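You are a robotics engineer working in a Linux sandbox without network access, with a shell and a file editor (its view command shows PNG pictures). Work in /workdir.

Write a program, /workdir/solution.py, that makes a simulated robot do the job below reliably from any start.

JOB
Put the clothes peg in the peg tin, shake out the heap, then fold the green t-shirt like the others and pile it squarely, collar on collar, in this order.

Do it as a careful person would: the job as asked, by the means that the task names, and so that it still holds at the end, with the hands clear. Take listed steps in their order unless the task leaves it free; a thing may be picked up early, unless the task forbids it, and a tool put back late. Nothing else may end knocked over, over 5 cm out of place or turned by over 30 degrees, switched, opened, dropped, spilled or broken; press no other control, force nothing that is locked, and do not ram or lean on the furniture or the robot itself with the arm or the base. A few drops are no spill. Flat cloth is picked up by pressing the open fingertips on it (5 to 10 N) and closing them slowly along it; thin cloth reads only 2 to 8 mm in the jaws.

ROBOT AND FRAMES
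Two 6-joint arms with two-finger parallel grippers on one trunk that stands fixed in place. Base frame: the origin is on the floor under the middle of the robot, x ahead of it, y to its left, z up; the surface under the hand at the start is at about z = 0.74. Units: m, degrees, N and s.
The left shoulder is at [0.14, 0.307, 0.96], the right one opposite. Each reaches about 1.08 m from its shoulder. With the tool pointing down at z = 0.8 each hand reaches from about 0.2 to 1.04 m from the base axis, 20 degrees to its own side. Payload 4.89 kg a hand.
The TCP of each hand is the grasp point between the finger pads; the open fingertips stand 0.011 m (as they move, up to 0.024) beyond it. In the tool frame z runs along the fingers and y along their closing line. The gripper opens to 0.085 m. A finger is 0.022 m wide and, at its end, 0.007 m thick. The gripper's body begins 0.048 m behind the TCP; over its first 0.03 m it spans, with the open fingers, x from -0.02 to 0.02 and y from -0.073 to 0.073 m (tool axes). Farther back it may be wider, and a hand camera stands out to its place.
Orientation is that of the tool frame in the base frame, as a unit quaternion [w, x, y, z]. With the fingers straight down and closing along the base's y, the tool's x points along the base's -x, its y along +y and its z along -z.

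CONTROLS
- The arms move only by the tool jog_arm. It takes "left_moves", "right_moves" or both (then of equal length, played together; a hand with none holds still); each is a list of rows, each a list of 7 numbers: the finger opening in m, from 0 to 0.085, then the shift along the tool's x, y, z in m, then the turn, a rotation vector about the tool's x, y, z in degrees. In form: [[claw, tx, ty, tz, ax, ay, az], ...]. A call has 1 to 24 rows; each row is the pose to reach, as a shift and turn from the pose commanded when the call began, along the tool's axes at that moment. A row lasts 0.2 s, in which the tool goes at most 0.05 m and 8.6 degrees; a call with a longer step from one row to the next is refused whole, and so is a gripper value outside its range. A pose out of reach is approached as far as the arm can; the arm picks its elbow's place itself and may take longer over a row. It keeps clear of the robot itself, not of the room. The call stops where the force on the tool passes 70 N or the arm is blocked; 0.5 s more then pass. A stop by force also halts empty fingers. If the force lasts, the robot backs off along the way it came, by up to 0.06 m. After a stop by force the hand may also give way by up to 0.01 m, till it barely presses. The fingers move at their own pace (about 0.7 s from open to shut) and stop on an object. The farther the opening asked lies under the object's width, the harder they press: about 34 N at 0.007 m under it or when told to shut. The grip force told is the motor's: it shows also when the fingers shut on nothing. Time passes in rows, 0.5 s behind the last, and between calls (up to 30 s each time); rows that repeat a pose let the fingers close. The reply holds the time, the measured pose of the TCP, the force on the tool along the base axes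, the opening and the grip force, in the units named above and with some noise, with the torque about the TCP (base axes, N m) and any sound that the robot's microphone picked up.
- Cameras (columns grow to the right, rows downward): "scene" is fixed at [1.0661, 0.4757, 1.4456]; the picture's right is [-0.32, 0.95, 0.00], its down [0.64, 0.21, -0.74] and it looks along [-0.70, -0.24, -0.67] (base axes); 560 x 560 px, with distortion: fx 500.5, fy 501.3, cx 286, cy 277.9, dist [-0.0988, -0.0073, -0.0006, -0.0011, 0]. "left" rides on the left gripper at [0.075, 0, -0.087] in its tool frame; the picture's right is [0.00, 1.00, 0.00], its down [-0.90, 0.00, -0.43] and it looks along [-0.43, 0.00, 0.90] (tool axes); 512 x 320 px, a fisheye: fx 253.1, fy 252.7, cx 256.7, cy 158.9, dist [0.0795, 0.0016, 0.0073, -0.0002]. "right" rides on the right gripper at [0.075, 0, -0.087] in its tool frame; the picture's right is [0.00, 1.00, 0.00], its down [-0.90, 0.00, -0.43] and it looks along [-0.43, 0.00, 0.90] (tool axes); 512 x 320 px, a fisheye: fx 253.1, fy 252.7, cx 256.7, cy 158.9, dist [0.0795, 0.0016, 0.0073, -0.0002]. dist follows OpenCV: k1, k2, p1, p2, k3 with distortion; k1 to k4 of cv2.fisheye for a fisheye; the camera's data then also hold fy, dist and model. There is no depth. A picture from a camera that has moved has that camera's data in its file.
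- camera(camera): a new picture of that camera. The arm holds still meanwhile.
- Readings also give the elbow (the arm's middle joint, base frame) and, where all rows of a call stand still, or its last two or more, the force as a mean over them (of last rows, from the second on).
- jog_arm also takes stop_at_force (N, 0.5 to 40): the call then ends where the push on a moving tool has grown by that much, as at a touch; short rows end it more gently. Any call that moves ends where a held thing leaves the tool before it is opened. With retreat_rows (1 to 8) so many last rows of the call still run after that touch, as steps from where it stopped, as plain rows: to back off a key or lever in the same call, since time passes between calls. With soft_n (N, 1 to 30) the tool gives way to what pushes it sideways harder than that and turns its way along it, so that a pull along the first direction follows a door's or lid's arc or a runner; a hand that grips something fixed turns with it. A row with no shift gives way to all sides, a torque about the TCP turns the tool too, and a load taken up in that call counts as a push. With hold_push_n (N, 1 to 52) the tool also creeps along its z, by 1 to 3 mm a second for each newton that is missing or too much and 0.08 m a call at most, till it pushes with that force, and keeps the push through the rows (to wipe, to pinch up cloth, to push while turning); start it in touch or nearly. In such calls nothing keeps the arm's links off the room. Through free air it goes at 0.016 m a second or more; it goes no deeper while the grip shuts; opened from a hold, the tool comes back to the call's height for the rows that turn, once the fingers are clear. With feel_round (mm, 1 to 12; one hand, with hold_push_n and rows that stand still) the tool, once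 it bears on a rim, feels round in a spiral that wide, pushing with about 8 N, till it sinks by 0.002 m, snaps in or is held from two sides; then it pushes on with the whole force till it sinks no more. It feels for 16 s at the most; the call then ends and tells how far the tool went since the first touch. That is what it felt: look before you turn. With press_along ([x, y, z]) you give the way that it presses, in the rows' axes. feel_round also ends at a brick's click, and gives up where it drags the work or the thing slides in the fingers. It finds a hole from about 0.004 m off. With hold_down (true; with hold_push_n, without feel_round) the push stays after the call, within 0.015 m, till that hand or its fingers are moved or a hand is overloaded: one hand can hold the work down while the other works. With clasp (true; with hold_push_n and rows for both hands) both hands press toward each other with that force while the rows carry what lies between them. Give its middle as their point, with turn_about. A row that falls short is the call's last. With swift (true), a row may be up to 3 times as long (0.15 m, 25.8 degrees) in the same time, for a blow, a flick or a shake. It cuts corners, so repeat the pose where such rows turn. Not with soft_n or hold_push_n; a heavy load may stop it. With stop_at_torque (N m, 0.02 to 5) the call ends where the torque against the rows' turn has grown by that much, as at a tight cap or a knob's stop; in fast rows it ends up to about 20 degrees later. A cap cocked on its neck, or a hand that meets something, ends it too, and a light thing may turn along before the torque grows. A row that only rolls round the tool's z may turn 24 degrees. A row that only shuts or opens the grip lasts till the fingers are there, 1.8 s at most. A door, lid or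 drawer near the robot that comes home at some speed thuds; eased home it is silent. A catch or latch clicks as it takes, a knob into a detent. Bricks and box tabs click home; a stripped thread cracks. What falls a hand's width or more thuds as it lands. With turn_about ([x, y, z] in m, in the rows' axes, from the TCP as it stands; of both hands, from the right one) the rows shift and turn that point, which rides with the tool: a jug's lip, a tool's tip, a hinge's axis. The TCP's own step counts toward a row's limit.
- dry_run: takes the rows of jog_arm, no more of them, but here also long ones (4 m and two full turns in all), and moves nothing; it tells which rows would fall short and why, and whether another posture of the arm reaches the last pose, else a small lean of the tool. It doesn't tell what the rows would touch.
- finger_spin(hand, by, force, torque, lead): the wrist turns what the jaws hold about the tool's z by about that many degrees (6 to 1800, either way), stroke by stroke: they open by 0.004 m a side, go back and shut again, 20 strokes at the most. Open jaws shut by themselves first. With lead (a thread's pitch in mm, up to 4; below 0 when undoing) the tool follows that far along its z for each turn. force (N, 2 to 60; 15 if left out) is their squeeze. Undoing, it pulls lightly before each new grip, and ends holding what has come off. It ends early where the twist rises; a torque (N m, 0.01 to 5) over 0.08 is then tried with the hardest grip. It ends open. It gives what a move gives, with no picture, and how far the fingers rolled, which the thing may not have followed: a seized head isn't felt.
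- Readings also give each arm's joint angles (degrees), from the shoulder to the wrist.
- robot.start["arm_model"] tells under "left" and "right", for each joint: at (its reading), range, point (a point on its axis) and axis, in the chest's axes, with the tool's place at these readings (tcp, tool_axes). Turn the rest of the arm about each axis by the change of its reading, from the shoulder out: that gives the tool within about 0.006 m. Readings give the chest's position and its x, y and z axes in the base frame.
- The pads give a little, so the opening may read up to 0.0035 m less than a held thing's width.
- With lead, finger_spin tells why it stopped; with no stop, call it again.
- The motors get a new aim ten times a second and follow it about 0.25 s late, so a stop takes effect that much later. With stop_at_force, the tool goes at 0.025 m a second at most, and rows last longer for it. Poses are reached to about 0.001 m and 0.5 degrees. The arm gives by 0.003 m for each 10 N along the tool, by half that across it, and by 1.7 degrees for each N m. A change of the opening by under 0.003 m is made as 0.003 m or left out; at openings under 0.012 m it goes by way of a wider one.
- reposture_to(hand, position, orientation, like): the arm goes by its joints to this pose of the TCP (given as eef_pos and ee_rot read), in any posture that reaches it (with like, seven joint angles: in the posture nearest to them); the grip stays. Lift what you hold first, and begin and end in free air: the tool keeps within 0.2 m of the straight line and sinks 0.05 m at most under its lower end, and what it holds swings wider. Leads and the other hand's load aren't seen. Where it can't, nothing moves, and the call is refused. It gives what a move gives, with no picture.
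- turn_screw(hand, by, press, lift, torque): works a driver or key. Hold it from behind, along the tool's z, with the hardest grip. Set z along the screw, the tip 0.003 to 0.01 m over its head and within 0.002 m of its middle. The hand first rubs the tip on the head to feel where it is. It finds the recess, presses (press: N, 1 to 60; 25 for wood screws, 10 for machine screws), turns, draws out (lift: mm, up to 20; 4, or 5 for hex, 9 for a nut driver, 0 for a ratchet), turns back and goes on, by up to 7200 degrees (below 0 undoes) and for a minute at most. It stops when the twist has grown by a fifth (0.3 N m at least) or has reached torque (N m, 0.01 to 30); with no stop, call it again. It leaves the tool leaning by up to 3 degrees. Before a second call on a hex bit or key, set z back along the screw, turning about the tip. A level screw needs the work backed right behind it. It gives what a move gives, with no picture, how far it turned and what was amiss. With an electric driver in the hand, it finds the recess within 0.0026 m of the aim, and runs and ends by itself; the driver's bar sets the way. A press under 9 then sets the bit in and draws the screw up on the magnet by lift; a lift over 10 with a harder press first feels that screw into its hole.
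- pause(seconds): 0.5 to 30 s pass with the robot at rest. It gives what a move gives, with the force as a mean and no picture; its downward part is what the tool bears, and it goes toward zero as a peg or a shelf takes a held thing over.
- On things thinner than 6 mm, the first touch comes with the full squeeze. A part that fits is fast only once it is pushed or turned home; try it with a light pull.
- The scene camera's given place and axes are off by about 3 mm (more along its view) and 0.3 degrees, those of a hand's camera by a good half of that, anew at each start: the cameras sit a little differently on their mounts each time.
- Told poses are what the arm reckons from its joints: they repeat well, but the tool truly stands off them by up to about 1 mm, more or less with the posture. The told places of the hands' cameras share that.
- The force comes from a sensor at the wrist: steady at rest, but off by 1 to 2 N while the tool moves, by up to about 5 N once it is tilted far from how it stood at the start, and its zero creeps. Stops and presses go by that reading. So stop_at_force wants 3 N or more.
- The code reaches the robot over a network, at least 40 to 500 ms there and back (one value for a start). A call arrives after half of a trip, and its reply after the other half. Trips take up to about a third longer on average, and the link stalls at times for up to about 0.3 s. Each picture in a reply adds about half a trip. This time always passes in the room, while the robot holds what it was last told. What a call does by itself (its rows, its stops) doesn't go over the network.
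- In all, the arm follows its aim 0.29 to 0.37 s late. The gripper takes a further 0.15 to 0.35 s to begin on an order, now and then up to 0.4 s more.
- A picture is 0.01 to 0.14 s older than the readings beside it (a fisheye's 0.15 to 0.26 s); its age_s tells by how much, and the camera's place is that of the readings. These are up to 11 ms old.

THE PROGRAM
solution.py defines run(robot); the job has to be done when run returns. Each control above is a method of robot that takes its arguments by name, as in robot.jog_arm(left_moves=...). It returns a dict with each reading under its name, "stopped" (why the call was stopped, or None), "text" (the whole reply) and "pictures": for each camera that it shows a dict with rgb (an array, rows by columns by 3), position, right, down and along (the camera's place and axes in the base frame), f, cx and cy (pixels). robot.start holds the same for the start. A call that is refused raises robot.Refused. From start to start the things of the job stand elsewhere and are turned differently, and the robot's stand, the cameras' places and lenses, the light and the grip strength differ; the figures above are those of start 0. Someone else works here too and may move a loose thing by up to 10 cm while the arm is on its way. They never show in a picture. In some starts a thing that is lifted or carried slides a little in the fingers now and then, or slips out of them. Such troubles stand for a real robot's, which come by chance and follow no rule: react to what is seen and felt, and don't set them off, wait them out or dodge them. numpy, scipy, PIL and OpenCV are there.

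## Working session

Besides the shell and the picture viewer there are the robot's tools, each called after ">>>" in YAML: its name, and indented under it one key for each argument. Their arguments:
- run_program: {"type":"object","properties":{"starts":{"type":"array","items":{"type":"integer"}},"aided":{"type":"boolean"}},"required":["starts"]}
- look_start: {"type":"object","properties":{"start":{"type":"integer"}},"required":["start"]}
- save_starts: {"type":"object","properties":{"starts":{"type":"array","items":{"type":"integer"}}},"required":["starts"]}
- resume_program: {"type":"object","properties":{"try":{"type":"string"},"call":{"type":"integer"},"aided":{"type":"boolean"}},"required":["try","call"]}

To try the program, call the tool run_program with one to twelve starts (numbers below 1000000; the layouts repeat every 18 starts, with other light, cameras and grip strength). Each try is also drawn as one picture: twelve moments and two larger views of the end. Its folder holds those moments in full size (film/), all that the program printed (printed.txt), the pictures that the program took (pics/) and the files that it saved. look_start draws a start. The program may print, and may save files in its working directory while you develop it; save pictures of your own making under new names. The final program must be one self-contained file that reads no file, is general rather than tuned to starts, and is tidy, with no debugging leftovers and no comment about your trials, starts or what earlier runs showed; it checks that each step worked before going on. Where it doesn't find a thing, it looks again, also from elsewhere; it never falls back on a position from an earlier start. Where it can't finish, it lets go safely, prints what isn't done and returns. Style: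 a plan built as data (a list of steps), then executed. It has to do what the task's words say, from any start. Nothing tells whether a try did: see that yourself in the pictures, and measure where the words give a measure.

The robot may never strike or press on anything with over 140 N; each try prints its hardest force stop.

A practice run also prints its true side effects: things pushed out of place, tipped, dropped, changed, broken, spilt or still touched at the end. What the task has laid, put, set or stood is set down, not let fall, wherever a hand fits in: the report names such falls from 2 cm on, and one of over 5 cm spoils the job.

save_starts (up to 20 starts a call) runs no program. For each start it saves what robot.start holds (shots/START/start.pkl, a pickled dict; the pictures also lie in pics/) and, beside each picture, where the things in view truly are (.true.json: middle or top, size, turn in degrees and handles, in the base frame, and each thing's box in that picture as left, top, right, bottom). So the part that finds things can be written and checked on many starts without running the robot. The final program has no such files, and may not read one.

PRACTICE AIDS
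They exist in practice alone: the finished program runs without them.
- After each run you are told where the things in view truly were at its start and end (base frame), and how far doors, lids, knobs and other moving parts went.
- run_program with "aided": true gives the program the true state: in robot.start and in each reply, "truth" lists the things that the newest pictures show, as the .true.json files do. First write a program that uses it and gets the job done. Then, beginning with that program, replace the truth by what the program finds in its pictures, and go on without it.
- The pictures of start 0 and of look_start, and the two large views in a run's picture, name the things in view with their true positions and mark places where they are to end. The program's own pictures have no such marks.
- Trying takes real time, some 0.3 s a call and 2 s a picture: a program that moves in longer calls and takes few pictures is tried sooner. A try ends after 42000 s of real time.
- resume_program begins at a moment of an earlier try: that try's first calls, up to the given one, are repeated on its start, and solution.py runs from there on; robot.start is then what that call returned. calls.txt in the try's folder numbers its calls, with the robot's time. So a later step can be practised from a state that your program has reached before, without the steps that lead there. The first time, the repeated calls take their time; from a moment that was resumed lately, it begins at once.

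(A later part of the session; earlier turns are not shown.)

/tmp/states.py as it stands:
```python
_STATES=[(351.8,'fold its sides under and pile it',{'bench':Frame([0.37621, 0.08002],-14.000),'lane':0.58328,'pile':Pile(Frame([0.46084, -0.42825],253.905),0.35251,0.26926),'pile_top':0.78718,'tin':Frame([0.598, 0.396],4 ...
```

```bash
cd /workdir && cat src/e_job.py
```

```text
# ---------------------------------------------------------------- the job

STILL = {"rows": 1}
V = dict(flap=0.21, stretch=0.004, along=0.008, bias=0.0, over=0.02, low=0.01)
HIGH = SHIRT_LENGTH + 0.04
Tip = namedtuple("Tip", "pointed square")


def shakes(leg_at):
    """Two sharp shakes; leg_at gives the leg that takes the hands so far ahead and up."""
    return [leg_at(0.07, 0.1) | {"pace": FLING}, STILL, leg_at(0, 0) | {"pace": FLING}, STILL] * 2


class Job:
    """The steps of the job and what they have found out. The bench frame stands on the table's near edge,
    midway between the pile and the tin, with x running away from the robot."""

    def __init__(self, robot):
        self.robot = robot
        self.arms = Arms(robot)
        self.bench = self.lane = self.pile = self.pile_top = self.tin = self.peg = None
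        self.tints = {}
        self.span = self.hem_hand = self.hem_side = self.body = self.half = None

    @property
    def table(self):
        return self.arms.table

    def above(self, place, height):
        return np.r_[place[:2], self.table + height]

    # ------------------------------------------------------------ looking

    def view(self, camera):
        picture = self.robot.camera(camera=camera)["pictures"][camera]
        return View(picture, camera not in HANDS or self.arms.gap(camera) > 0.08, self.tints.get(camera))

    def survey(self, middle):
        """Pictures of the table round a place, from both empty hands."""
        x = np.clip(middle[0] - 0.1, 0.4, 0.58)
        self.arms.move({hand: Goal(self.above([x, middle[1] + 0.22 * SIDE[hand]], 0.55), pointing_down(0, -12), OPEN)
                        for hand in HANDS}, STILL)
        return [self.view(hand) for hand in HANDS]

    def peer_goal(self, hand, place, height, ahead=0.04):
        """The pose from which a hand's camera looks on a place as steeply as the arm's reach allows."""
        for pitch in range(-15, 25, 3):
            shift = ahead - height * np.tan(np.radians(pitch + 15))
            goal = Goal(self.above(place + [shift, 0], height), pointing_down(0, pitch), OPEN)
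            if not self.arms.must_lean(hand, goal):
                break
        return goal

    def find_things(self):
        whole_table = dict(middle=[0.65, 0], half_size=np.array([0.55, 1.0]), cell=0.004)
        heap, self.tints["scene"] = find_heap(Chart([self.view("scene")], self.table + 0.06, [0.7, 0], np.array([0.38, 0.5]), 0.005))
        heap = np.array([0.6, 0.0]) if heap is None else heap
        for offset in ([0.6, 0], [0.5, -0.12], [0.68, 0.12]):
            views = self.survey(np.add(offset, [0, heap[1]]))
            for hand, view in zip(HANDS, views):
                view.tints = self.tints[hand] = find_heap(Chart([view], self.table + 0.06, heap, 0.3, 0.005))[1]
            if not all(view.tints for view in views):
                continue
            self.tints["scene"] = self.tints["scene"] or self.tints["right"]
            low, high = (Chart(views, self.table + height, **whole_table) for height in (0.008, TIN_HEIGHT))
            self.peg, self.tin, self.pile = find_peg(low), find_tin(high), find_pile(high)
            SHOW('things', high, peg=self.peg, tin=self.tin, pile=self.pile)  #dbg
            if self.peg and self.tin and self.pile:
                things = np.vstack([self.pile_corners(), self.peg.origin, self.tin.origin])
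                self.bench = find_table_edge(low, things)
                return
        raise Setback("the heap, the peg, the tin and the pile aren't all to be seen")

    def pile_corners(self):
        return self.pile.frame.base(SQUARE * [self.pile.length, self.pile.width])

    def look_at_pile(self):
        for _ in range(3):
            expected = self.pile.frame.origin
            self.arms.move({"right": self.peer_goal("right", expected, 0.42)}, STILL)
            chart = Chart([self.view("right")], self.pile_top - 0.005, expected, 0.36)
            pile = find_pile(chart) or find_pile(Chart(self.survey(expected + [0, 0.3]), self.pile_top, expected, 0.5))
            SHOW('pile', chart, pile=pile)  #dbg
            if pile:
                self.pile = pile
                if length(pile.frame.origin - expected) < 0.03:
                    return
        raise Setback("the pile isn't to be seen")

    def measure_pile(self):
        self.pile_top = self.table + 0.04
        self.look_at_pile()
        self.arms.move({"right": Goal(self.above(self.pile.frame.origin, 0.1), pointing_down(), 0.03)})
        self.pile_top = self.arms.touch_down("right", 0.11)
        self.arms.move(self.arms.shifted(["right"], 0.08 * UP))
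        self.look_at_pile()

    # ------------------------------------------------------------ the peg

    def search(self, finder, height, near):
        for offset in ([0, 0], [-0.1, -0.15], [0.1, 0.1]):
            views = self.survey(near + [0.05, -0.22] + offset)
            found = finder(Chart(views, self.table + height, near, 0.45, 0.004))
            if found:
                return found
        raise Setback("the peg or its tin is no longer to be seen")

    def pick_up_peg(self):
        arms, hand = self.arms, "left"
        heights = [0.2, 0.075]
        for _ in range(8):
            yaw = self.peg_yaw(hand)
            arms.move({hand: Goal(self.above(self.peg.origin, heights[0]), pointing_down(yaw), OPEN)}, STILL)
            chart = Chart([self.view(hand)], self.table + 0.01, self.peg.origin, 0.18, 0.0015)
            peg = find_peg(chart)
            SHOW('peg', chart, peg=peg)  #dbg
            if peg and length(peg.origin - self.peg.origin) < 0.02:
                heights.pop(0)
            else:
                heights = [0.2, 0.075]
                arms.move({hand: Goal(self.above(arms.position[hand], 0.2))})
            self.peg = peg or self.search(find_peg, 0.008, self.peg.origin)
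            if not heights:
                break
        else:
            raise Setback("the peg doesn't keep still")
        arms.move({hand: Goal(self.above(self.peg.origin, 0.06), pointing_down(self.peg_yaw(hand)), 0.04), "rows": 3},
                  {hand: Goal(self.above(self.peg.origin, 0.03))}, pace=GENTLE)
        ground = arms.touch_down(hand, 0.06)
        arms.move(arms.shifted([hand], 0.002 * UP), {hand: Goal(opening=0.006)}, {"rows": 3}, pace=GENTLE)
        arms.move(arms.shifted([hand], 0.1 * UP), pace=STEADY)
        if not 0.0095 < arms.gap(hand) < 0.025:
            raise Setback("the peg isn't between the fingers")
        arms.table = ground

    def peg_yaw(self, hand):
        return self.arms.easy_yaw(hand, self.peg.origin, self.peg.angle)

    def look_at_tin(self, hand, height):
        """Centres a hand's camera over the tin."""
        for _ in range(4):
            expected = self.tin.origin
            yaw = self.arms.easy_yaw(hand, expected, self.tin.angle + 45, 90)
            self.arms.move({hand: Goal(self.above(expected + 0.06 * heading(yaw), height), pointing_down(yaw, -8))},
                           STILL)
            view = self.view(hand)
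            chart = Chart([view], self.table + TIN_HEIGHT, expected, 0.22, 0.002)
            tin = find_tin(chart)
            SHOW('tin', chart, tin=tin)  #dbg
            self.tin = tin or find_tin(Chart([self.view("scene")], self.table + 0.03, expected, 0.25)) or self.tin
            if tin and length(tin.origin - expected) < 0.025:
                return view
            height += 0.0 if tin else 0.08
        raise Setback("the tin isn't to be seen")

    def put_peg_in_tin(self):
        arms, hand = self.arms, "left"
        self.look_at_tin(hand, 0.24)
        yaw = arms.easy_yaw(hand, self.tin.origin, self.tin.angle + 45, 90)
        arms.move({hand: Goal(self.above(self.tin.origin, 0.1), pointing_down(yaw))},
                  {hand: Goal(self.above(self.tin.origin, TIN_HEIGHT + 0.01)), "pace": GENTLE}, pace=STEADY)
        if arms.touch_down(hand, TIN_HEIGHT + 0.02) > self.table + 0.018:
            arms.move(arms.shifted([hand], 0.08 * UP))
            raise Setback("the peg met the tin's rim")
        arms.move({hand: Goal(opening=0.028)}, {"rows": 3}, pace=GENTLE)
        arms.move(arms.shifted([hand], 0.09 * UP), {hand: Goal(opening=OPEN)}, pace=GENTLE)

    def peg_is_in_tin(self):
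        self.arms.move({"left": Goal(opening=OPEN)})
        view = self.look_at_tin("left", 0.2)
        return lies_in_tin(Chart([view], self.table + 0.012, self.tin.origin, 0.07, 0.0015), self.tin)

    def stow_peg(self):
        if not self.peg_is_in_tin():
            self.pick_up_peg()
            self.put_peg_in_tin()
            if not self.peg_is_in_tin():
                raise Setback("the peg isn't in the tin")
        self.mark_lane()

    # ------------------------------------------------------------ the room on the table

    def mark_lane(self):
        right = self.bench.local(self.pile_corners())[:, 1].max()
        left = self.bench.local(self.tin.base(SQUARE * TIN_WIDTH))[:, 1].min()
        self.bench = Frame(self.bench.base([0, (left + right) / 2]), self.bench.angle)
        self.lane = left - right

    def at(self, depth, side, height):
        return self.above(self.bench.base([depth, side]), height)

    def depth_of(self, x):
        """The depth on the bench that lies this far ahead of the robot."""
        return (x - self.bench.origin[0]) / self.bench.axes[0, 0]

    @property
    def hang_depth(self):
        return max(0.17, self.depth_of(0.5))

    def from_pile(self, places):
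        """How far places are from the pile; negative on it."""
        return (np.abs(self.pile.frame.local(places)) - [self.pile.length / 2, self.pile.width / 2]).max(-1)

    def room(self, places):
        """How far places are from the pile, from the tin and from the sides of the lane behind them."""
        from_tin = np.abs(self.tin.local(places)).max(-1) - TIN_WIDTH / 2
        return np.min([self.from_pile(places), from_tin, 0.32 - np.abs(self.bench.local(places)[..., 1])], axis=0)

    # ------------------------------------------------------------ handling cloth

    def see_shirt(self, depth=0.38, height=0.005):
        middle = self.bench.base([depth, 0])
        return Outline(Chart(self.survey(middle), self.table + height, middle, np.array([0.52, 0.65])))

    def pinch(self, grips, coming_turns):
        """Pinches up the cloth at a frame for each hand, closing across the frame's x.
        The wrists are set so that they can make their coming turns."""
        arms, over, down = self.arms, {}, {"pace": STEADY}
        for hand, grip in grips.items():
            yaw = arms.easy_yaw(hand, grip.origin, grip.angle + coming_turns[hand] / 2) - coming_turns[hand] / 2
            ground = self.pile_top if self.from_pile(grip.origin) < 0.02 else self.table
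            over[hand] = Goal(np.r_[grip.origin, ground + 0.13], pointing_down(yaw), 0.05)
            down[hand] = Goal(np.r_[grip.origin, ground + 0.008])
        arms.move(over, down)
        with suppress(Setback):
            arms.move({"rows": 6}, arms.shifted(grips, 0.004 * UP, SHUT) | {"rows": 4}, pace=GENTLE, hold_push_n=7)
        if not all(arms.holds(hand) for hand in grips):
            arms.move(arms.shifted(grips, 0.001 * UP, SHUT), {"rows": 3}, pace=GENTLE)
        if not all(arms.holds(hand) for hand in grips):
            raise Setback("a pinch caught no cloth")

    def take_corners(self, tips):
        """Pinches up a corner for each hand and turns it to point away from the other hand."""
        arms, grips = self.arms, dict(tips)
        for hand, tip in tips.items():
            if arms.upright_margin(hand, tip.origin) < -0.02:
                grips[hand] = Frame(tip.origin, np.degrees(arms.reach[hand].azimuth(tip.origin)))
        turns = {hand: wrap(self.bench.angle + 90 * SIDE[hand] - grip.angle) for hand, grip in grips.items()}
        self.pinch(grips, turns)
        arms.move({hand: Goal(self.above(tip.base([-0.04, 0]), 0.14),
                              Rotation.from_euler("z", turns[hand], degrees=True) * arms.wished[hand])
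                   for hand, tip in tips.items()})

    def check_hold(self, hands=HANDS):
        if not all(self.arms.holds(hand) for hand in hands):
            raise Setback("the shirt has slipped out of the fingers")

    def let_go(self, legs):
        self.check_hold()
        self.arms.move(*legs, pace=GENTLE)

    # ------------------------------------------------------------ shaking out

    def grab_heap(self, hand):
        arms = self.arms
        outline = self.see_shirt(0.3, 0.04)
        fit = np.min([outline.depth(outline.points), self.room(outline.points) - 0.06,
                      arms.upright_margin(hand, outline.points), self.bench.local(outline.points)[:, 0] - 0.04], axis=0)
        grip = Frame(outline.points[fit.argmax()], self.bench.angle + 90)
        SHOW('heap', outline.chart, mask=outline.mask, dots=[grip.origin])  #dbg
        if outline.area < 0.2 * SHIRT_AREA:
            rotation = pointing_down(arms.easy_yaw(hand, grip.origin, grip.angle))
            arms.move({hand: Goal(self.above(grip.origin, 0.2), rotation), OTHER[hand]: self.watch_goal(OTHER[hand])},
                      {hand: Goal(self.above(grip.origin, 0.06)), "pace": STEADY}, {hand: Goal(opening=SHUT)}, {"rows": 2})
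            if arms.holds(hand):
                return
        arms.move({OTHER[hand]: self.watch_goal(OTHER[hand])})
        self.pinch({hand: grip}, {hand: 0})

    def watch_goal(self, hand):
        """The pose from which a hand sees the shirt hang from the other one."""
        return Goal(self.at(self.hang_depth - 0.03, 0.44 * SIDE[hand], 0.27),
                    pointing_down(self.bench.angle - 10 * SIDE[hand], 0, -60 * SIDE[hand]), OPEN)

    def hang(self, hand):
        """Lets the shirt hang free from one hand; gives how far down it reaches."""
        arms, other, side = self.arms, OTHER[hand], SIDE[hand]
        legs = [{hand: Goal(self.at(self.hang_depth, 0.12 * side, 0.4))}]
        if arms.holds(other):
            arms.move(legs.pop() | {other: Goal(self.at(self.hang_depth, -0.18 * side, 0.3))})
            self.check_hold([hand])
            legs = [{other: Goal(opening=OPEN)}, {"rows": 2}]
        arms.move(*legs, {hand: Goal(self.at(self.hang_depth, 0, 0.88)), other: self.watch_goal(other)}, {"rows": 3})
        self.check_hold([hand])
        view = self.view(other)
        drops, depths = np.meshgrid(np.arange(0, 0.95, 0.005), np.arange(-0.2, 0.2, 0.005), indexing="ij")
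        plane = arms.position[hand] - drops[..., None] * UP + depths[..., None] * np.r_[self.bench.axes[0], 0]
        cloth = patches(cv2.remap(view.shirt() * view.clear, view.project(plane), None, cv2.INTER_LINEAR) > 0.5, 100)
        DBG('hang', drops[cloth[0]].max() if cloth else 0)  #dbg
        return drops[cloth[0]].max() if cloth else SHIRT_LENGTH / 2

    def take_tip(self, hand, near, direction, *legs):
        """Runs the legs; then a free hand looks for a tip of the shirt near a place, pinches it and tells its kind."""
< truncated lines 296-310 >
... from hand to hand by its lowest tip, till they hold the ends of its diagonal:
        a pointed corner of the hem and a blunt shoulder."""
        hand, depth = "right", self.hang_depth
        self.grab_heap(hand)
        for count in range(5):
            self.span, side = self.hang(hand), SIDE[hand]
            tip = self.take_tip(
                OTHER[hand], self.bench.base([depth, -0.07 * side]), -side * self.bench.axes[1],
                {hand: Goal(self.at(depth, -0.1 * side, self.span + 0.01)), "rows": 4},
                {hand: Goal(self.at(depth, 0.23 * side, max(0.14, self.span - 0.25))), "pace": STEADY})
            if count and self.span > SHIRT_LENGTH:
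                self.hem_hand = OTHER[hand] if tip.pointed else hand
                return
            hand = OTHER[hand]
        raise Setback("the shirt doesn't come to hang at its full length")

    def change_grip(self, hand, width, rise, drop):
        """Hangs the shirt between the hands, one of them higher by the rise, and trails its lowest corner
        onto the table; that hand then lets go and takes the corner."""
        arms, other, side = self.arms, OTHER[hand], SIDE[hand]

        def both(depth, height, **timing):
            return {hand: Goal(self.at(depth, side * width / 2, height + rise)),
                    other: Goal(self.at(depth, -side * width / 2, height))} | timing

        depth, high = self.hang_depth, 0.66 - rise / 2
        arms.move(both(depth, high), *shakes(lambda ahead, up: both(depth + ahead, high + up)),
                  both(0.46, drop + 0.06, rows=5), STILL)
        arms.move(both(0.44, drop), both(0.1, drop - 0.29), pace=STEADY)
        self.check_hold([other])
        return self.take_tip(hand, self.bench.base([0.32, -0.05 * side]), heading(self.bench.angle - 20 * side),
                             {hand: Goal(self.at(0.12, 0.17 * side, 0.09))}, {hand: Goal(opening=OPEN)}, {"rows": 3},
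                             {hand: Goal(self.at(0.12, 0.17 * side, 0.22)),
                              other: Goal(self.at(0.1, -side * max(0.22, width / 2), drop - 0.31))})

    def stretch(self):
        """Lifts the shirt and draws the hands apart, as far as the hem is wide; tells whether it came taut."""
        hold = Hold(self.arms, self.bench.angle)
        hold.width = 0.72 * SHIRT_WIDTH
        self.arms.move(hold.at(self.bench, self.hang_depth + 0.05, 0.3), hold.at(self.bench, self.hang_depth, HIGH))
        self.check_hold()
        taut = self.arms.move(hold.at(self.bench, self.hang_depth, HIGH, slack=hold.width - SHIRT_WIDTH),
                              pace=Pace(0.005, 8), stop_at_force=3.5)
        self.check_hold()
        DBG('width', taut, Hold(self.arms).width)  #dbg
        return taut

    def take_hem(self):
        """Goes round the shirt from corner to corner, till the hands hold the two square corners of its hem."""
        hand, square = self.hem_hand, dict.fromkeys(HANDS, False)
        square[hand] = self.change_grip(hand, self.span - 0.15, 0, 0.48).square
        for _ in range(5):
            taut = self.stretch()
            if taut and all(square.values()):
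                return self.lay_by_hem(-1)
            if square[hand] or not square[OTHER[hand]]:
                hand = OTHER[hand]
            width = 0.65 * Hold(self.arms).width if taut else 0.35
            square[hand] = self.change_grip(hand, width, width - 0.02, 0.48 if taut else 0.42).square
        raise Setback("the hands don't find the hem")

    def lay_by_hem(self, hem_side):
        """Shakes the shirt by its hem and lays it out with the hem far from the robot (1) or near it (-1)."""
        hold, lane = Hold(self.arms, self.bench.angle), Frame(self.bench.base([0, -0.01]), self.bench.angle)
        hold.width -= 0.006
        self.arms.move(*shakes(lambda ahead, up: hold.at(lane, self.hang_depth + ahead, HIGH + up, 0.02)), {"rows": 2})
        if hem_side < 0:
            start, end = hold.farthest(lane, 0.74, HIGH), 0.05
            legs = [hold.at(lane, start, HIGH, pace=FLING if start < 0.55 else BRISK),
                    hold.at(lane, start, HIGH - 0.08, rows=2)]
        else:
            end = hold.farthest(lane, 0.76, 0.01) - 0.05
            start = max(end - SHIRT_LENGTH - 0.05, -0.05, self.depth_of(0.29))
            legs = [hold.at(lane, start, HIGH, pace=STEADY), STILL, hold.at(lane, start, min(0.56, 0.85 * (end - start)))]
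        self.arms.move(*legs, hold.at(lane, end - 0.13 * hem_side, 0.07))
        self.arms.move(hold.at(lane, end - 0.05 * hem_side, 0.012), hold.at(lane, end, 0.01), pace=GENTLE)
        self.let_go(hold.release(lane, end, 0.01, 0.02 * hem_side))
        self.hem_side = hem_side

    def spread(self):
        """Takes the shirt up by its hem and lays it out anew, till it lies open with its front up.
        Laying it the other way round turns it over."""
        for attempt in range(6):
            outline = self.see_shirt()
            front_up = outline.shows_print()
            body = find_body(outline, self.bench.angle + 90 + 90 * self.hem_side)
            SHOW('flat', outline.chart, mask=outline.mask, lines=[body.frame.base(np.array([[.32, .5], [0, .5], [0, 0], [body.reach, 0], [0, 0], [0, -.5], [.32, -.5]]) * [1, body.width])] if body else [])  #dbg
            if not body:
                break
            overhang = 0.0
            if self.bench.local(body.frame.base([body.reach, 0]))[0] < 0.02:
                overhang, body = SHIRT_LENGTH - body.reach, body._replace(reach=SHIRT_LENGTH)
            share = outline.area / SHIRT_AREA + 0.8 * overhang / SHIRT_LENGTH
            DBG('flat', share, _L['shirt'] and _L['shirt']['lies_open'], front_up, _plain(body))  #dbg
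            is_open = (share > 0.86 - 0.025 * attempt and 0.92 < body.width / SHIRT_WIDTH < 1.06
                       and body.roughness < 0.04 and abs(body.skew) < 0.12)
            if is_open and front_up:
                self.body = body
                return
            if share < 0.55 + 0.06 * attempt:
                break
            self.take_corners({hand: outline.tip([self.hem_side, SIDE[hand]] @ self.bench.axes, 0.024) for hand in HANDS})
            if not self.stretch():
                break
            self.lay_by_hem(-self.hem_side if not front_up and (is_open or attempt) else self.hem_side)
        raise Setback("the shirt doesn't come to lie open")

    # ------------------------------------------------------------ folding

    def crease_ends(self, half_length):
        """Where the hands pinch the halved shirt, from the middle of its fold with x toward the collar."""
        return {"left": np.array([0.025, -self.pile.width / 2]), "right": np.array([half_length - 0.075, -self.pile.width / 2])}

    def place_for_half(self, way):
        """Where to lay the halved shirt, turned toward the pile, so that both folds have the most room to spare.
        The frame stands on the fold with the left hand at +y; the collar lies along x times way."""
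        arms, best = self.arms, (-np.inf, None)
        origins = self.bench.base(np.mgrid[0.15:0.66:0.02, -0.1:0.26:0.02].reshape(2, -1).T)
        for turn in range(30, 91, 5):
            axes = Frame([0, 0], self.bench.angle - way * turn).axes
            margins = []
            for x, height in ((0.44 * way, 0.4), (0, 0.015)):
                hands = {hand: origins + [x, 0.23 * SIDE[hand]] @ axes for hand in HANDS}
                margins.append(arms.elbow_room(**hands) - 0.2)
                for hand, places in hands.items():
                    points = np.c_[places, np.full(len(places), self.table + height)]
                    margins += [0.06 - 10 * arms.shortfall(hand, points), places[:, 0] - 0.25]
            margins += [self.room(places) - 0.07 for places in hands.values()]
            hands = {hand: origins + way * end @ axes for hand, end in self.crease_ends(self.pile.length).items()}
            margins.append(arms.elbow_room(**hands) - 0.18)
            for hand, places in hands.items():
                margins += [self.room(places) - 0.05, arms.upright_margin(hand, places) + 0.02,
                            self.bench.local(places)[:, 0] - 0.06]
            for corner in (SQUARE + [0.5, 0]) * [way * self.pile.length, self.pile.width]:
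                places = origins + corner @ axes
                margins += [self.room(places) + 0.02, 0.4 - np.abs(self.bench.local(places)[:, 0] - 0.38)]
            score = np.min(margins, axis=0) + 0.1 * np.minimum(margins, 0.1).mean(0)
            if score.max() > best[0]:
                best = (score.max(), Frame(origins[score.argmax()], self.bench.angle - way * turn))
                worst = np.array(margins)[:, score.argmax()]  #dbg
        DBG('half place', way, best[0], self.bench.local(best[1].origin), best[1].angle - self.bench.angle, np.argsort(worst)[:4], np.sort(worst)[:4])  #dbg
        return best[1]

    def fold_in_half(self):
        """Lifts the shirt by the middles of its sides and lays it down with the hem's half underneath."""
        body, way = self.body, -self.hem_side
        place = self.place_for_half(way)
        fold = body.reach - self.pile.length - 0.008
        sides = {hand: way * SIDE[hand] * (body.width / 2 - 0.022) for hand in HANDS}
        grips = {hand: Frame(body.frame.base([fold, y]), body.frame.angle + 90) for hand, y in sides.items()}
        here = Frame(body.frame.base([fold, 0]), body.frame.angle + 90 - 90 * way)
        self.pinch(grips, dict.fromkeys(HANDS, wrap(place.angle - here.angle)))
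        hold = Hold(self.arms)
        self.arms.move(hold.at(here, 0, 0.42), hold.at(place, 0.44 * way, 0.4), pace=STEADY)
        self.check_hold()
        self.view("scene")  #dbg
        self.arms.move(hold.at(place, 0.44 * way, 0.35), hold.at(place, 0, 0.015), pace=STEADY)
        self.let_go(hold.release(place, 0, 0.015, -0.04 * way))
        self.half = Frame(place.origin, place.angle + 90 - 90 * way)

    def see_half(self):
        """The halved shirt: its frame, on the middle of the fold with x toward the collar, and its length."""
        outline = self.see_shirt(self.bench.local(self.half.base([0.15, 0]))[0])
        stations = np.linspace(-0.16, 0.16, 17)
        fold = outline.cuts(self.half, 1, stations)[:, 0]
        if np.isnan(fold).any():
            raise Setback("the halved shirt isn't where it was laid")
        slope, offset = np.polyfit(stations, fold, 1)
        frame = Frame(self.half.base([offset, 0]), self.half.angle - np.degrees(np.arctan(slope)))
        sides = np.median(outline.cuts(frame, 0, np.linspace(0.03, 0.07, 5)), axis=0)
        frame = Frame(frame.base([0, sides.mean()]), frame.angle)
        half_length = outline.cuts(frame, 1, np.linspace(-0.12, 0.12, 31))[:, 1].max()
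        SHOW('half', outline.chart, mask=outline.mask, pile=Pile(Frame(frame.base([half_length / 2, 0]), frame.angle), half_length, self.pile.width))  #dbg
        DBG('half', half_length, sides, slope, offset, np.ptp(fold - slope * stations))  #dbg
        if not (abs(half_length - self.pile.length) < 0.05 and np.ptp(sides) > 0.9 * SHIRT_WIDTH):
            raise Setback("the first fold isn't right")
        return frame, half_length

    def fold_onto_pile(self):
        """Lifts the halved shirt along one crease and lays it on the pile with both its sides turned under."""
        self.arms.move({"left": Goal(self.at(self.hang_depth, 0.25, 0.4))})
        self.look_at_pile()
        self.half, half_length = self.see_half()
        ends, width = self.crease_ends(half_length), self.pile.width
        self.pinch({hand: Frame(self.half.base(end), self.half.angle) for hand, end in ends.items()},
                   dict.fromkeys(HANDS, wrap(self.pile.frame.angle - self.half.angle)))
        middle = (ends["left"] + ends["right"]) / 2
        self.lay_on_pile(Frame(self.half.base(middle), self.half.angle + 90), middle[0] - half_length / 2)

    def lay_on_pile(self, here, station):
        arms, hold, width = self.arms, Hold(self.arms), self.pile.width
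        top, flap = self.pile_top - self.table, V['flap']
        hold.width += V['stretch']
        arms.move(hold.at(here, 0.03, 0.15), hold.at(here, 0.1, width + flap + 0.08), pace=STEADY)
        self.check_hold()
        place = Frame(self.pile.frame.base([station + V['along'], -width / 2]), self.pile.frame.angle + 90)
        first = Frame(place.base([0, -V['bias']]), place.angle)
        for hold.pitch in (0, -12, -24, -36):
            over = [hold.at(first, width - flap - 0.01, top + width + flap + 0.03), {"rows": 3}]
            out = [hold.at(first, width - flap - 0.01, top + width + flap - 0.02), hold.at(first, width - 0.1, top + width + 0.1 - V['low']),
                   hold.at(place, width + V['over'], top + width - V['over'] - V['low'])]
            back = [hold.at(place, width / 2, top + width / 2 + 0.02), hold.at(place, 0.02, top + 0.02)]
            release = hold.release(place, 0.02, top + 0.02, -0.035)
            if arms.can_move(over[0], *out, *back, release[2], release[3]):
                break
        else:
            raise Setback("both hands can't reach the pile")
        DBG('pitch', hold.pitch)  #dbg
        arms.move(*over, pace=STEADY)
        self.check_hold()
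        self.view("scene")  #dbg
        arms.move(*out, pace=GENTLE)
        self.view("scene")  #dbg
        arms.move(*back, pace=GENTLE)
        self.let_go(release)

    def check_pile(self):
        self.arms.move(self.arms.shifted(HANDS, [0.12, 0, 0.12]), {"left": Goal(self.at(self.hang_depth, 0.1, 0.35))},
                       {"right": self.peer_goal("right", self.pile.frame.origin, 0.42)}, STILL)
        outline = Outline(Chart([self.view("right")], self.pile_top + 0.008, self.pile.frame.origin, 0.33, 0.0015))
        SHOW('final', outline.chart, mask=outline.mask, pile=self.pile)  #dbg
        local = self.pile.frame.local(outline.points)
        DBG('final', local.min(0), local.max(0), self.pile.length / 2, self.pile.width / 2)  #dbg

    def free_hands(self):
        """Sets down whatever the hands hold, in the middle of the lane, and lifts them clear."""
        arms = self.arms
        holding = [hand for hand in HANDS if arms.opening[hand] < 0.01 and arms.gap(hand) > arms.opening[hand] + 0.0006]
        arms.move({hand: Goal(np.maximum(arms.position[hand], [0.38, -np.inf, self.table + 0.2])) for hand in HANDS},
                  pace=STEADY)
        if holding and self.lane:
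            sides = {hand: SIDE[hand] * (0.14 * (len(holding) - 1) if hand in holding else 0.35) for hand in HANDS}
            arms.move({hand: Goal(self.at(self.hang_depth + 0.2, sides[hand], 0.6), pointing_down()) for hand in HANDS},
                      {hand: Goal(self.at(0.15, sides[hand], 0.07)) for hand in holding})
        arms.move({hand: Goal(opening=OPEN) for hand in HANDS}, {"rows": 3})
        if holding:
            arms.move(arms.shifted(holding, 0.15 * UP))
```

```bash
cd /workdir && cat src/z_plan.py dev/hook.py dev/build.py dev/res.py dev/sum.sh; ls runs
```

```text
# ---------------------------------------------------------------- the plan

Step = namedtuple("Step", "name action back_to")
PLAN = [
    Step("find the things", Job.find_things, Job.find_things),
    Step("measure the pile", Job.measure_pile, Job.find_things),
    Step("put the peg in the tin", Job.stow_peg, Job.stow_peg),
    Step("take the shirt by two far corners", Job.take_far_corners, Job.take_far_corners),
    Step("take it by its hem", Job.take_hem, Job.take_far_corners),
    Step("shake it out and spread it", Job.spread, Job.take_far_corners),
    Step("fold it in half", Job.fold_in_half, Job.take_far_corners),
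    Step("fold its sides under and pile it", Job.fold_onto_pile, Job.take_far_corners),
    Step("see that it lies squarely", Job.check_pile, Job.take_far_corners),
]
MOST_SETBACKS = 8


def run(robot):
    job = Job(robot)
    index = setbacks = 0
    index = RESUME(job)  #dbg
    while index < len(PLAN):
        step = PLAN[index]
        STEP(step.name, job)  #dbg
        try:
            step.action(job)
            index += 1
        except (Setback, robot.Refused) as setback:
            print(f"Setback in '{step.name}': {setback}")
            DBG('SETBACK', setback)  #dbg
            for _ in range(3):
                try:
                    job.free_hands()
                    break
                except (Setback, robot.Refused):
                    continue
            setbacks += 1
            if setbacks > MOST_SETBACKS:
                print("Not done: " + "; ".join(step.name for step in PLAN[index:]))
                return
            index = [other.action for other in PLAN].index(step.back_to)
    print("Done: the peg is in its tin and the green t-shirt lies folded on the pile.")


import time as _time, pickle as _pickle, traceback as _tb
np.set_printoptions(precision=3, suppress=True, linewidth=200)
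_L = {'f': None, 'n': 0, 't0': _time.time(), 'k': 0, 'limit': 4200, 'states': [], 'shirt': None}
class _TimeUp(BaseException): pass
def DBG(*a):
    if _L['f'] is None: _L['f'] = open('log.txt', 'w')
    print(*[round(float(x), 4) if isinstance(x, (float, np.floating)) else x for x in a], file=_L['f'], flush=True)
def _plain(v):
    if isinstance(v, Frame): return f'Frame({v.origin.round(5).tolist()},{v.angle:.3f})'
    if isinstance(v, tuple) and hasattr(v, '_fields'): return type(v).__name__ + '(' + ','.join(_plain(x) for x in v) + ')'
    if isinstance(v, np.ndarray): return f'np.array({v.round(5).tolist()})' if v.size < 400 else 'None'
    if isinstance(v, (float, np.floating)): return f'{v:.5f}'
    if isinstance(v, (bool, np.bool_)): return str(bool(v))
    if isinstance(v, dict): return '{' + ','.join(f'{k!r}:{_plain(x)}' for k, x in v.items()) + '}'
    if isinstance(v, (list, tuple)): return '[' + ','.join(_plain(x) for x in v) + ']'
    return repr(v) if isinstance(v, (int, str, type(None))) else 'None'
def STEP(name, job):
    DBG(f'== STEP {name} after call {_L["n"]}')
    st = {k: v for k, v in vars(job).items() if k not in ('robot', 'arms')}
    with open('states.txt', 'a') as f:
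        print(_L['n'], name, _plain(st), _plain(job.table), _plain(job.arms.opening), _plain({h: r.as_quat() for h, r in job.arms.wished.items()}), sep='\t', file=f)
def SHOW(tag, ch, peg=None, tin=None, pile=None, mask=None, dots=(), lines=()):
    im = np.ascontiguousarray(np.dstack([ch.of(lambda v: v.rgb[..., k]) for k in range(3)]).astype(np.uint8))
    def px(p): q = (np.asarray(p)[:2] - ch.corner) / ch.cell; return (int(round(q[1])), int(round(q[0])))
    def poly(pts, col): cv2.polylines(im, [np.array([px(p) for p in pts])], False, col, 1)
    def box(f, l, w, col): poly(f.base(np.array([[0, 0], [1, 0], [1, 1], [-1, 1], [-1, -1], [1, -1], [1, 0]]) * [l / 2, w / 2]), col)
    if mask is not None: cv2.drawContours(im, cv2.findContours(mask.astype(np.uint8), cv2.RETR_LIST, cv2.CHAIN_APPROX_NONE)[0], -1, (255, 0, 0), 1)
    if peg: box(peg, .074, .015, (0, 0, 255))
    if tin: box(tin, .1, .1, (0, 0, 255))
    if pile: box(pile.frame, pile.length, pile.width, (255, 0, 255))
    for l in lines: poly(l, (0, 255, 255))
    for d in dots: cv2.circle(im, px(d), 3, (255, 0, 255), -1)
    sh = _L.get('shirt')
    if sh and mask is not None:
        for k, c in enumerate(sh['own_corners'] + [sh['neck']]):
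            cv2.putText(im, 'HHSSN'[k], px(c), 0, 0.4, (255, 255, 0), 1); cv2.circle(im, px(c), 1, (255, 255, 0), -1)
        cv2.putText(im, str(sh['lies_open']), (3, im.shape[0] - 5), 0, 0.5, (255, 0, 0), 2)
    _L['k'] += 1
    cv2.imwrite(f's{_L["k"]:02d}_{tag}.png', im[:, :, ::-1])
    DBG(f'   show s{_L["k"]:02d}_{tag}', *[_plain(x) for x in (peg, tin, pile) if x])
class _Spy:
    def __init__(s, r): s.r = r; s.start = r.start; s.Refused = r.Refused
    def __getattr__(s, name):
        def call(**k):
            if _time.time() - _L['t0'] > _L['limit']: raise _TimeUp()
            l = getattr(s.r, name)(**k); _L['n'] += 1
            head = f"{_L['n']:3d}[{_time.time() - _L['t0']:4.0f}|{l.get('time_s', 0):5.1f}]"
            if name == 'camera':
                sh = [x for x in l.get('truth') or [] if 'green' in x['name']]
                _L['shirt'] = sh[0] if sh else _L.get('shirt')
                DBG(head, 'pic', k['camera'], *([str(sh[0][q]).replace(' ', '') for q in ('own_corners', 'neck', 'lies_open', 'top_z')] if sh else []))
                with open('truth.txt', 'a') as f: print(_L['n'], l.get('truth'), file=f)
            elif 'left_eef_pos' in l:
                extra = [x for x in l['text'].split('\n') if x and not x.startswith(('time_s', 'left_', 'right_', 'chest', 'left joints', 'right joints'))]
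                hs = [h for h in HANDS if k.get(h + '_moves')] or HANDS
                DBG(head, len(k.get(hs[0] + '_moves') or []), ''.join(q[:2] for q in k if 'moves' not in q),
                    *[f"{h[0]}:{np.array(l[h + '_eef_pos'])} F{np.round(l[h + '_ft_force']).astype(int)} g{l[h + '_finger_gap'] * 1000:.1f}" for h in hs], ' | '.join(extra)[:230])
            else: DBG(head, name, l['text'][:130].replace('\n',' '))
            return l
        return call
_run = run
def run(robot):
    try: _run(_Spy(robot))
    except _TimeUp: DBG('TIME UP')
    except Exception: DBG(_tb.format_exc())
    DBG('END')
_STATES = []
def RESUME(job):
    """When resumed, take up the state whose call left the hands where they are now."""
    if not job.robot.start.get('time_s'): return 0
    best = min(_STATES, key=lambda s: abs(s[0] - job.robot.start['time_s']))
    DBG('RESUME', best[0], job.robot.start['time_s'], best[1])
    _L['n'] = best[6]; vars(job).update(best[2]); job.arms.table = best[3]; job.arms.opening = best[4]
    job.arms.wished = {h: Rotation.from_quat(q) for h, q in best[5].items()}
    return [best[1] in s.name for s in PLAN].index(True)
import glob,sys,re
def source(dbg=True):
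    s=''.join(open(f).read() for f in sorted(glob.glob('/workdir/src/*.py')))
    if not dbg: s=''.join(l for l in s.splitlines(True) if not l.rstrip().endswith('#dbg'))
    return s
if __name__=='__main__':
    if sys.argv[1:]==['final']: s=source(False)
    else: s=source()+open('/workdir/dev/hook.py').read()+''.join(open(f).read() for f in sys.argv[1:])
    open('/workdir/solution.py','w').write(s);compile(s,'solution.py','exec');print(len(s.splitlines()),'lines')
"""python3 dev/res.py 009_start8:137 ... [extra.py]: debug build that can be resumed at these step starts."""
import sys,os
out=[];extra=[]
for a in sys.argv[1:]:
    if a.endswith('.py'): extra.append(a);continue
    t,c,*name=a.split(':');c=int(c)
    calls={int(l.split()[0]):float(l.split()[1]) for l in open(f'/workdir/runs/{t}/calls.txt') if l.split()[0].isdigit()}
    S=[l.rstrip('\n').split('\t') for l in open(f'/workdir/runs/{t}/states.txt')]
    s=[x for x in S if int(x[0])<=c][-1]
    out.append(f"({calls[c]},{(name[0] if name else s[1])!r},{s[2]},{s[3]},{s[4]},{s[5]},{c})");print(t,c,calls[c],s[0],s[1])
open('/tmp/states.py','w').write('_STATES=['+',\n'.join(out)+']\n')
os.system('python3 /workdir/dev/build.py /tmp/states.py '+' '.join(extra))
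for d in "$@"; do echo "## $d $(grep -o '^ *[0-9]*\[[^]]*\]' $d/log.txt | grep -v ' 0.0\]' | tail -1)"; grep -E "^(== STEP|SETBACK|hang|width|flat|half |final|TIME|Traceback|[A-Za-z]*Error)" $d/log.txt | grep -v "STEP \(find\|meas\|put\)" | sed -E 's/== STEP (.{1,9}).* after call /[\1 /; s/Body\(Frame\([^)]*\),/B(/; s/([0-9]\.[0-9]{3})[0-9]+/\1/g; s/a move was cut short: //; s/; the commanded.*//; s/  +/ /g' | cut -c1-110 | tr '\n' ';' ; echo; done
002_start0
003_start0
003_start1
003_start10
003_start11
003_start2
003_start3
003_start4
003_start5
003_start6
003_start7
003_start8
003_start9
004_start16
004_start17
004_start2
004_start4
004_start6
004_start9
005_start12
005_start13
005_start14
005_start15
005_start16
005_start17
006_start0
006_start1
006_start10
006_start11
006_start14
006_start2
006_start3
006_start5
006_start6
006_start7
006_start8
006_start9
009_start0
009_start1
009_start14
009_start3
009_start6
009_start8
010_start1
010_start14
010_start2
010_start3
010_start5
010_start7
011_start1
011_start10
011_start14
011_start3
```

```bash
cd /workdir && sed -n 292,314p src/e_job.py; python3 dev/build.py; cat dev/mont.py dev/u.py
```

```text
        return drops[cloth[0]].max() if cloth else SHIRT_LENGTH / 2

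    def take_tip(self, hand, near, direction, *legs):
        """Runs the legs; then a free hand looks for a tip of the shirt near a place, pinches it and tells its kind."""
        self.arms.move(*legs, {hand: self.peer_goal(hand, near + [0, 0.05 * SIDE[hand]], 0.27, 0)}, STILL)
        self.check_hold([OTHER[hand]])
        outline = Outline(Chart([self.view(hand)], self.table + 0.006, near, 0.36, 0.002))
        tip = outline.tip(direction, 0.026)
        reach = outline.points @ direction
        kind = Tip(outline.chart.area(reach > reach.max() - 0.1) < 0.011, outline.is_hem_corner(tip))
        SHOW('tip', outline.chart, mask=outline.mask, lines=[tip.base([[0, -0.025], [0, 0.025]])])  #dbg
        DBG('tip', self.bench.local(tip.origin), outline.chart.area(reach > reach.max() - 0.1), kind.square)  #dbg
        if self.room(tip.origin) < 0.04 or self.bench.local(tip.origin)[0] < 0.02:
            raise Setback("the shirt's tip lies where it can't be pinched")
        self.take_corners({hand: tip})
        return kind

    def take_far_corners(self):
        """Passes the shirt from hand to hand by its lowest tip, till they hold the ends of its diagonal:
        a pointed corner of the hem and a blunt shoulder."""
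        hand, depth = "right", self.hang_depth
        self.grab_heap(hand)
        for count in range(5):
1308 lines
import sys,glob,cv2,numpy as np,os
def mont(files,out,cols=3,w=512,h=320):
    ims=[]
    for f in files:
        im=cv2.imread(f)
        if f.endswith(('_flat.png','_half.png')): im=im[20:390,90:430]
        if f.endswith('_tip.png') and len(im)==300: im=im[20:240,40:260]
        if f.endswith('_tip.png') and len(im)==360: im=im[50:280,65:295]
        s=min(w/im.shape[1],h/im.shape[0])
        im=cv2.resize(im,None,fx=s,fy=s,interpolation=cv2.INTER_AREA if s<1 else cv2.INTER_CUBIC)
        c=np.zeros((h,w,3),np.uint8); c[:im.shape[0],:im.shape[1]]=im[:h,:w]
        lab=f.replace('runs/','').replace('pics/','').replace('.png','').replace('_start',':').replace('.jpg','')
        cv2.putText(c,lab,(3,14),0,0.45,(0,0,0),3);cv2.putText(c,lab,(3,14),0,0.45,(255,255,255),1)
        ims.append(c)
    while len(ims)%cols: ims.append(np.zeros((h,w,3),np.uint8))
    cv2.imwrite(out,np.vstack([np.hstack(ims[i:i+cols]) for i in range(0,len(ims),cols)]))
if __name__=='__main__':
    mont(sys.argv[4:],'/workdir/dev/v.png',int(sys.argv[1]),int(sys.argv[2]),int(sys.argv[3]))
import sys,json,pickle,glob,os,time
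sys.path.insert(0,'/workdir/dev')
from util import loadpic,save,tile,label
import build
def DBG(*a): pass
def SHOW(*a,**k): pass
exec(compile(build.source(),'src','exec'))
np.set_printoptions(precision=3,suppress=True,linewidth=200)
def truth(s):
    T={}
    for c in ['scene','left','right']:
        for t in json.load(open(f'/workdir/shots/{s}/pics/000_{c}.true.json'))['things']:
            if 'centre' in t:T[t['name']]=t
    return T
def rgb(ch): return np.ascontiguousarray(np.dstack([ch.of(lambda v:v.rgb[...,k]) for k in range(3)]).astype(np.uint8))
def px(ch,p): q=(np.asarray(p)[:2]-ch.corner)/ch.cell; return (int(round(q[1])),int(round(q[0])))
def poly(im,ch,pts,col=(255,0,0),closed=False): cv2.polylines(im,[np.array([px(ch,p) for p in pts])],closed,col,1)
def box(im,ch,f,l,w,col=(255,0,0)): poly(im,ch,f.base(np.array([[1,0],[0,0],[1,0],[1,1],[-1,1],[-1,-1],[1,-1]])*[l/2,w/2]),col,True)
import re,ast,types
def shows(run,tag):
    """For each SHOW of a tag in a run: name, job state, the views taken last, truth corners, following log lines."""
    d='/workdir/runs/'+run;P=[f for f in sorted(glob.glob(d+'/pics/*.png')) if '/000_' not in f]
    L=open(d+'/log.txt').read().split('\n');P=P[len(P)-sum(' pic ' in l for l in L):]
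    S=[l.split('\t') for l in open(d+'/states.txt')];J=types.SimpleNamespace(**eval(S[-1][2]),table=float(S[-1][3]));F=[];C=None
    for i,l in enumerate(L):
        if ' pic ' in l:
            F.append(P[len(F)]);m=re.search(r'pic (\w+) (\[\[\S*) (\S*)',l)
            if m: C=np.array(ast.literal_eval(m[2])+[ast.literal_eval(m[3])])
        if re.search(r'show s\d+_'+tag,l):
            yield l.split()[1],J,[View(loadpic(f),True,J.tints.get(f[:-4].split('_')[-1])) for f in F[-2:]],C,L[i+1:i+8]
```

>>> run_program:
  starts: [0,2,4,5,9,12]
  aided: true

```text
start 0: the program ran to its end; ended at 317 s after 128 calls; force stops 0; side effects: work tee is still touched; picture: runs/012_start0/film.png
truly, at the start (base frame, m): clothes peg middle [0.515, 0.351, 0.746], turned -100.0 degrees; peg tin top [0.633, 0.462, 0.744], turned -83.0 degrees; green work t-shirt middle [0.624, 0.057, 0.795], its own corners (two of the hem, then the upper outer ends) [[0.548, 0.106, 0.742], [0.584, 0.081, 0.742], [0.543, 0.027, 0.758], [0.54, 0.044, 0.741]], the middle of its top edge [0.641, 0.046, 0.837], 10% lying open; peg tin middle [0.633, 0.462, 0.76], turned -83.0 degrees
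truly, at the end (base frame, m): clothes peg middle [0.633, 0.463, 0.75], turned -40.0 degrees; peg tin top [0.633, 0.462, 0.744], turned -83.0 degrees; green work t-shirt middle [0.582, 0.097, 0.785], its own corners (two of the hem, then the upper outer ends) [[0.442, -0.159, 0.922], [0.676, -0.033, 0.754], [0.539, 0.419, 0.95], [0.783, -0.077, 0.741]], the middle of its top edge [0.748, 0.286, 0.742], 48% lying open; peg tin middle [0.633, 0.462, 0.76], turned -83.0 degrees; folded blue t-shirt middle [0.492, -0.382, 0.77], turned 173.0 degrees; folded red t-shirt middle [0.491, -0.389, 0.749], turned 172.0 degrees
Setback in 'take it by its hem': a move was cut short: the arm can't get there
Setback in 'take it by its hem': a move was cut short: the arm can't get there

start 2: the program ran to its end; ended at 309 s after 122 calls; force stops 0; side effects: work tee is still touched; picture: runs/012_start2/film.png
truly, at the start (base frame, m): clothes peg middle [0.394, 0.279, 0.756], turned -5.0 degrees; peg tin top [0.42, 0.455, 0.754], turned 54.0 degrees; green work t-shirt middle [0.579, 0.074, 0.79], its own corners (two of the hem, then the upper outer ends) [[0.69, 0.08, 0.752], [0.568, 0.046, 0.751], [0.671, 0.174, 0.753], [0.658, 0.007, 0.751]], the middle of its top edge [0.462, 0.106, 0.753], 12% lying open; peg tin middle [0.42, 0.455, 0.77], turned 54.0 degrees; grey work shorts middle [0.819, 0.56, 0.79], its own corners (two of the hem, then the upper outer ends) [[0.779, 0.506, 0.756], [0.881, 0.467, 0.756], [0.881, 0.656, 0.756], [0.755, 0.587, 0.756]], the middle of its top edge [0.734, 0.649, 0.756], 20% lying open; small laundry basket middle [0.821, 0.56, 0.795], turned -90.0 degrees
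truly, at the end (base frame, m): clothes peg middle [0.412, 0.454, 0.76], turned 11.0 degrees; peg tin top [0.42, 0.455, 0.754], turned 54.0 degrees; green work t-shirt middle [0.501, 0.082, 1.324], its own corners (two of the hem, then the upper outer ends) [[0.531, 0.051, 1.075], [0.435, 0.083, 0.94], [0.551, 0.129, 1.168], [0.516, 0.082, 1.507]], the middle of its top edge [0.511, 0.129, 1.517], 8% lying open; folded blue t-shirt middle [0.516, -0.369, 0.779], turned -176.0 degrees; folded red t-shirt middle [0.517, -0.376, 0.759], turned -177.0 degrees
Setback in 'take it by its hem': the hands don't find the hem

start 4: the program ran to its end; ended at 314 s after 129 calls; force stops 0; side effects: none; picture: runs/012_start4/film.png
truly, at the start (base frame, m): clothes peg middle [0.506, 0.237, 0.75], turned -85.0 degrees; peg tin top [0.491, 0.382, 0.748], turned -84.0 degrees; green work t-shirt middle [0.609, 0.02, 0.784], its own corners (two of the hem, then the upper outer ends) [[0.498, 0.025, 0.746], [0.623, 0.047, 0.745], [0.507, -0.07, 0.747], [0.537, 0.095, 0.745]], the middle of its top edge [0.722, -0.024, 0.747], 12% lying open; peg tin middle [0.491, 0.382, 0.764], turned -84.0 degrees; folded blue t-shirt middle [0.518, -0.422, 0.773], turned 179.0 degrees; folded red t-shirt middle [0.518, -0.429, 0.753], turned 177.0 degrees
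truly, at the end (base frame, m): clothes peg middle [0.489, 0.381, 0.754], turned -39.0 degrees; peg tin top [0.491, 0.382, 0.748], turned -84.0 degrees; green work t-shirt middle [0.656, 0.005, 0.772], its own corners (two of the hem, then the upper outer ends) [[0.524, 0.046, 0.746], [0.711, -0.113, 0.773], [0.43, 0.045, 0.745], [0.817, -0.123, 0.749]], the middle of its top edge [0.676, 0.078, 0.784], 20% lying open; peg tin middle [0.491, 0.382, 0.764], turned -84.0 degrees
Setback in 'take it by its hem': a move was cut short: the arm can't get there
Setback in 'take it by its hem': a move was cut short: the arm can't get there
Setback in 'take it by its hem': a move was cut short: the arm can't get there

start 5: the program ran to its end; ended at 288 s after 122 calls; force stops 0; side effects: work tee is still touched; picture: runs/012_start5/film.png
truly, at the start (base frame, m): clothes peg middle [0.544, 0.269, 0.75], turned 117.0 degrees; peg tin top [0.632, 0.394, 0.748], turned -91.0 degrees; green work t-shirt middle [0.716, 0.035, 0.785], its own corners (two of the hem, then the upper outer ends) [[0.827, 0.031, 0.747], [0.702, 0.008, 0.746], [0.816, 0.127, 0.748], [0.789, -0.039, 0.746]], the middle of its top edge [0.602, 0.077, 0.747], 12% lying open; peg tin middle [0.632, 0.394, 0.764], turned -91.0 degrees
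truly, at the end (base frame, m): clothes peg middle [0.631, 0.393, 0.754], turned 134.0 degrees; peg tin top [0.632, 0.394, 0.748], turned -91.0 degrees; green work t-shirt middle [0.622, 0.155, 0.882], its own corners (two of the hem, then the upper outer ends) [[0.655, 0.306, 1.254], [0.57, 0.278, 0.861], [0.588, -0.121, 0.754], [0.608, 0.268, 0.745]], the middle of its top edge [0.643, 0.056, 0.747], 15% lying open; folded blue t-shirt middle [0.618, -0.428, 0.774], turned 174.0 degrees; folded red t-shirt middle [0.612, -0.436, 0.754], turned 173.0 degrees
Setback in 'take it by its hem': a move was cut short: the arm can't get there
Setback in 'take it by its hem': a move was cut short: the arm can't get there

start 9: the program ran to its end; ended at 318 s after 148 calls; force stops 0; side effects: work tee is still touched; picture: runs/012_start9/film.png
truly, at the start (base frame, m): clothes peg middle [0.35, 0.38, 0.746], turned 14.0 degrees; peg tin top [0.33, 0.531, 0.744], turned -71.0 degrees; green work t-shirt middle [0.5, 0.137, 0.78], its own corners (two of the hem, then the upper outer ends) [[0.61, 0.149, 0.742], [0.49, 0.109, 0.741], [0.587, 0.242, 0.743], [0.582, 0.075, 0.741]], the middle of its top edge [0.381, 0.163, 0.743], 12% lying open; peg tin middle [0.33, 0.531, 0.76], turned -71.0 degrees; folded blue t-shirt middle [0.458, -0.333, 0.769], turned -178.0 degrees
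truly, at the end (base frame, m): clothes peg middle [0.33, 0.53, 0.75], turned 66.0 degrees; peg tin top [0.33, 0.531, 0.744], turned -71.0 degrees; green work t-shirt middle [0.68, 0.09, 1.243], its own corners (two of the hem, then the upper outer ends) [[0.671, 0.023, 1.032], [0.635, -0.004, 0.828], [0.687, 0.371, 1.235], [0.748, 0.003, 1.505]], the middle of its top edge [0.762, 0.093, 1.402], 16% lying open
Setback in 'take it by its hem': a move was cut short: the arm can't get there
Setback in 'take the shirt by two far corners': a move was cut short: stopped in row 9 (right hand): the held thing left the tool; the commanded pose is now the measured one
Setback in 'take it by its hem': a move was cut short: the arm can't get there

start 12: the program ran to its end; ended at 304 s after 150 calls; force stops 0; side effects: work tee is still touched; picture: runs/012_start12/film.png
truly, at the start (base frame, m): clothes peg middle [0.319, 0.279, 0.742], turned 45.0 degrees; peg tin top [0.408, 0.429, 0.74], turned -96.0 degrees; green work t-shirt middle [0.552, 0.063, 0.791], its own corners (two of the hem, then the upper outer ends) [[0.462, 0.077, 0.738], [0.505, 0.069, 0.738], [0.489, 0.003, 0.754], [0.48, 0.018, 0.737]], the middle of its top edge [0.571, 0.06, 0.833], 10% lying open; peg tin middle [0.408, 0.429, 0.756], turned -96.0 degrees; grey work shorts middle [0.695, 0.583, 0.776], its own corners (two of the hem, then the upper outer ends) [[0.668, 0.522, 0.743], [0.776, 0.507, 0.743], [0.734, 0.691, 0.743], [0.626, 0.595, 0.743]], the middle of its top edge [0.593, 0.651, 0.743], 20% lying open; small laundry basket middle [0.697, 0.584, 0.781], turned -77.0 degrees
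truly, at the end (base frame, m): clothes peg middle [0.413, 0.427, 0.746], turned 41.0 degrees; peg tin top [0.408, 0.429, 0.74], turned -96.0 degrees; green work t-shirt middle [0.508, -0.044, 0.88], its own corners (two of the hem, then the upper outer ends) [[0.487, 0.177, 0.738], [0.523, 0.149, 0.757], [0.557, -0.158, 1.098], [0.532, -0.175, 0.959]], the middle of its top edge [0.571, -0.195, 0.941], 20% lying open; peg tin middle [0.408, 0.429, 0.756], turned -96.0 degrees; folded blue t-shirt middle [0.594, -0.393, 0.766], turned -164.0 degrees
Setback in 'take it by its hem': a move was cut short: the arm can't get there
Setback in 'take the shirt by two far corners': the shirt doesn't come to hang at its full length
```

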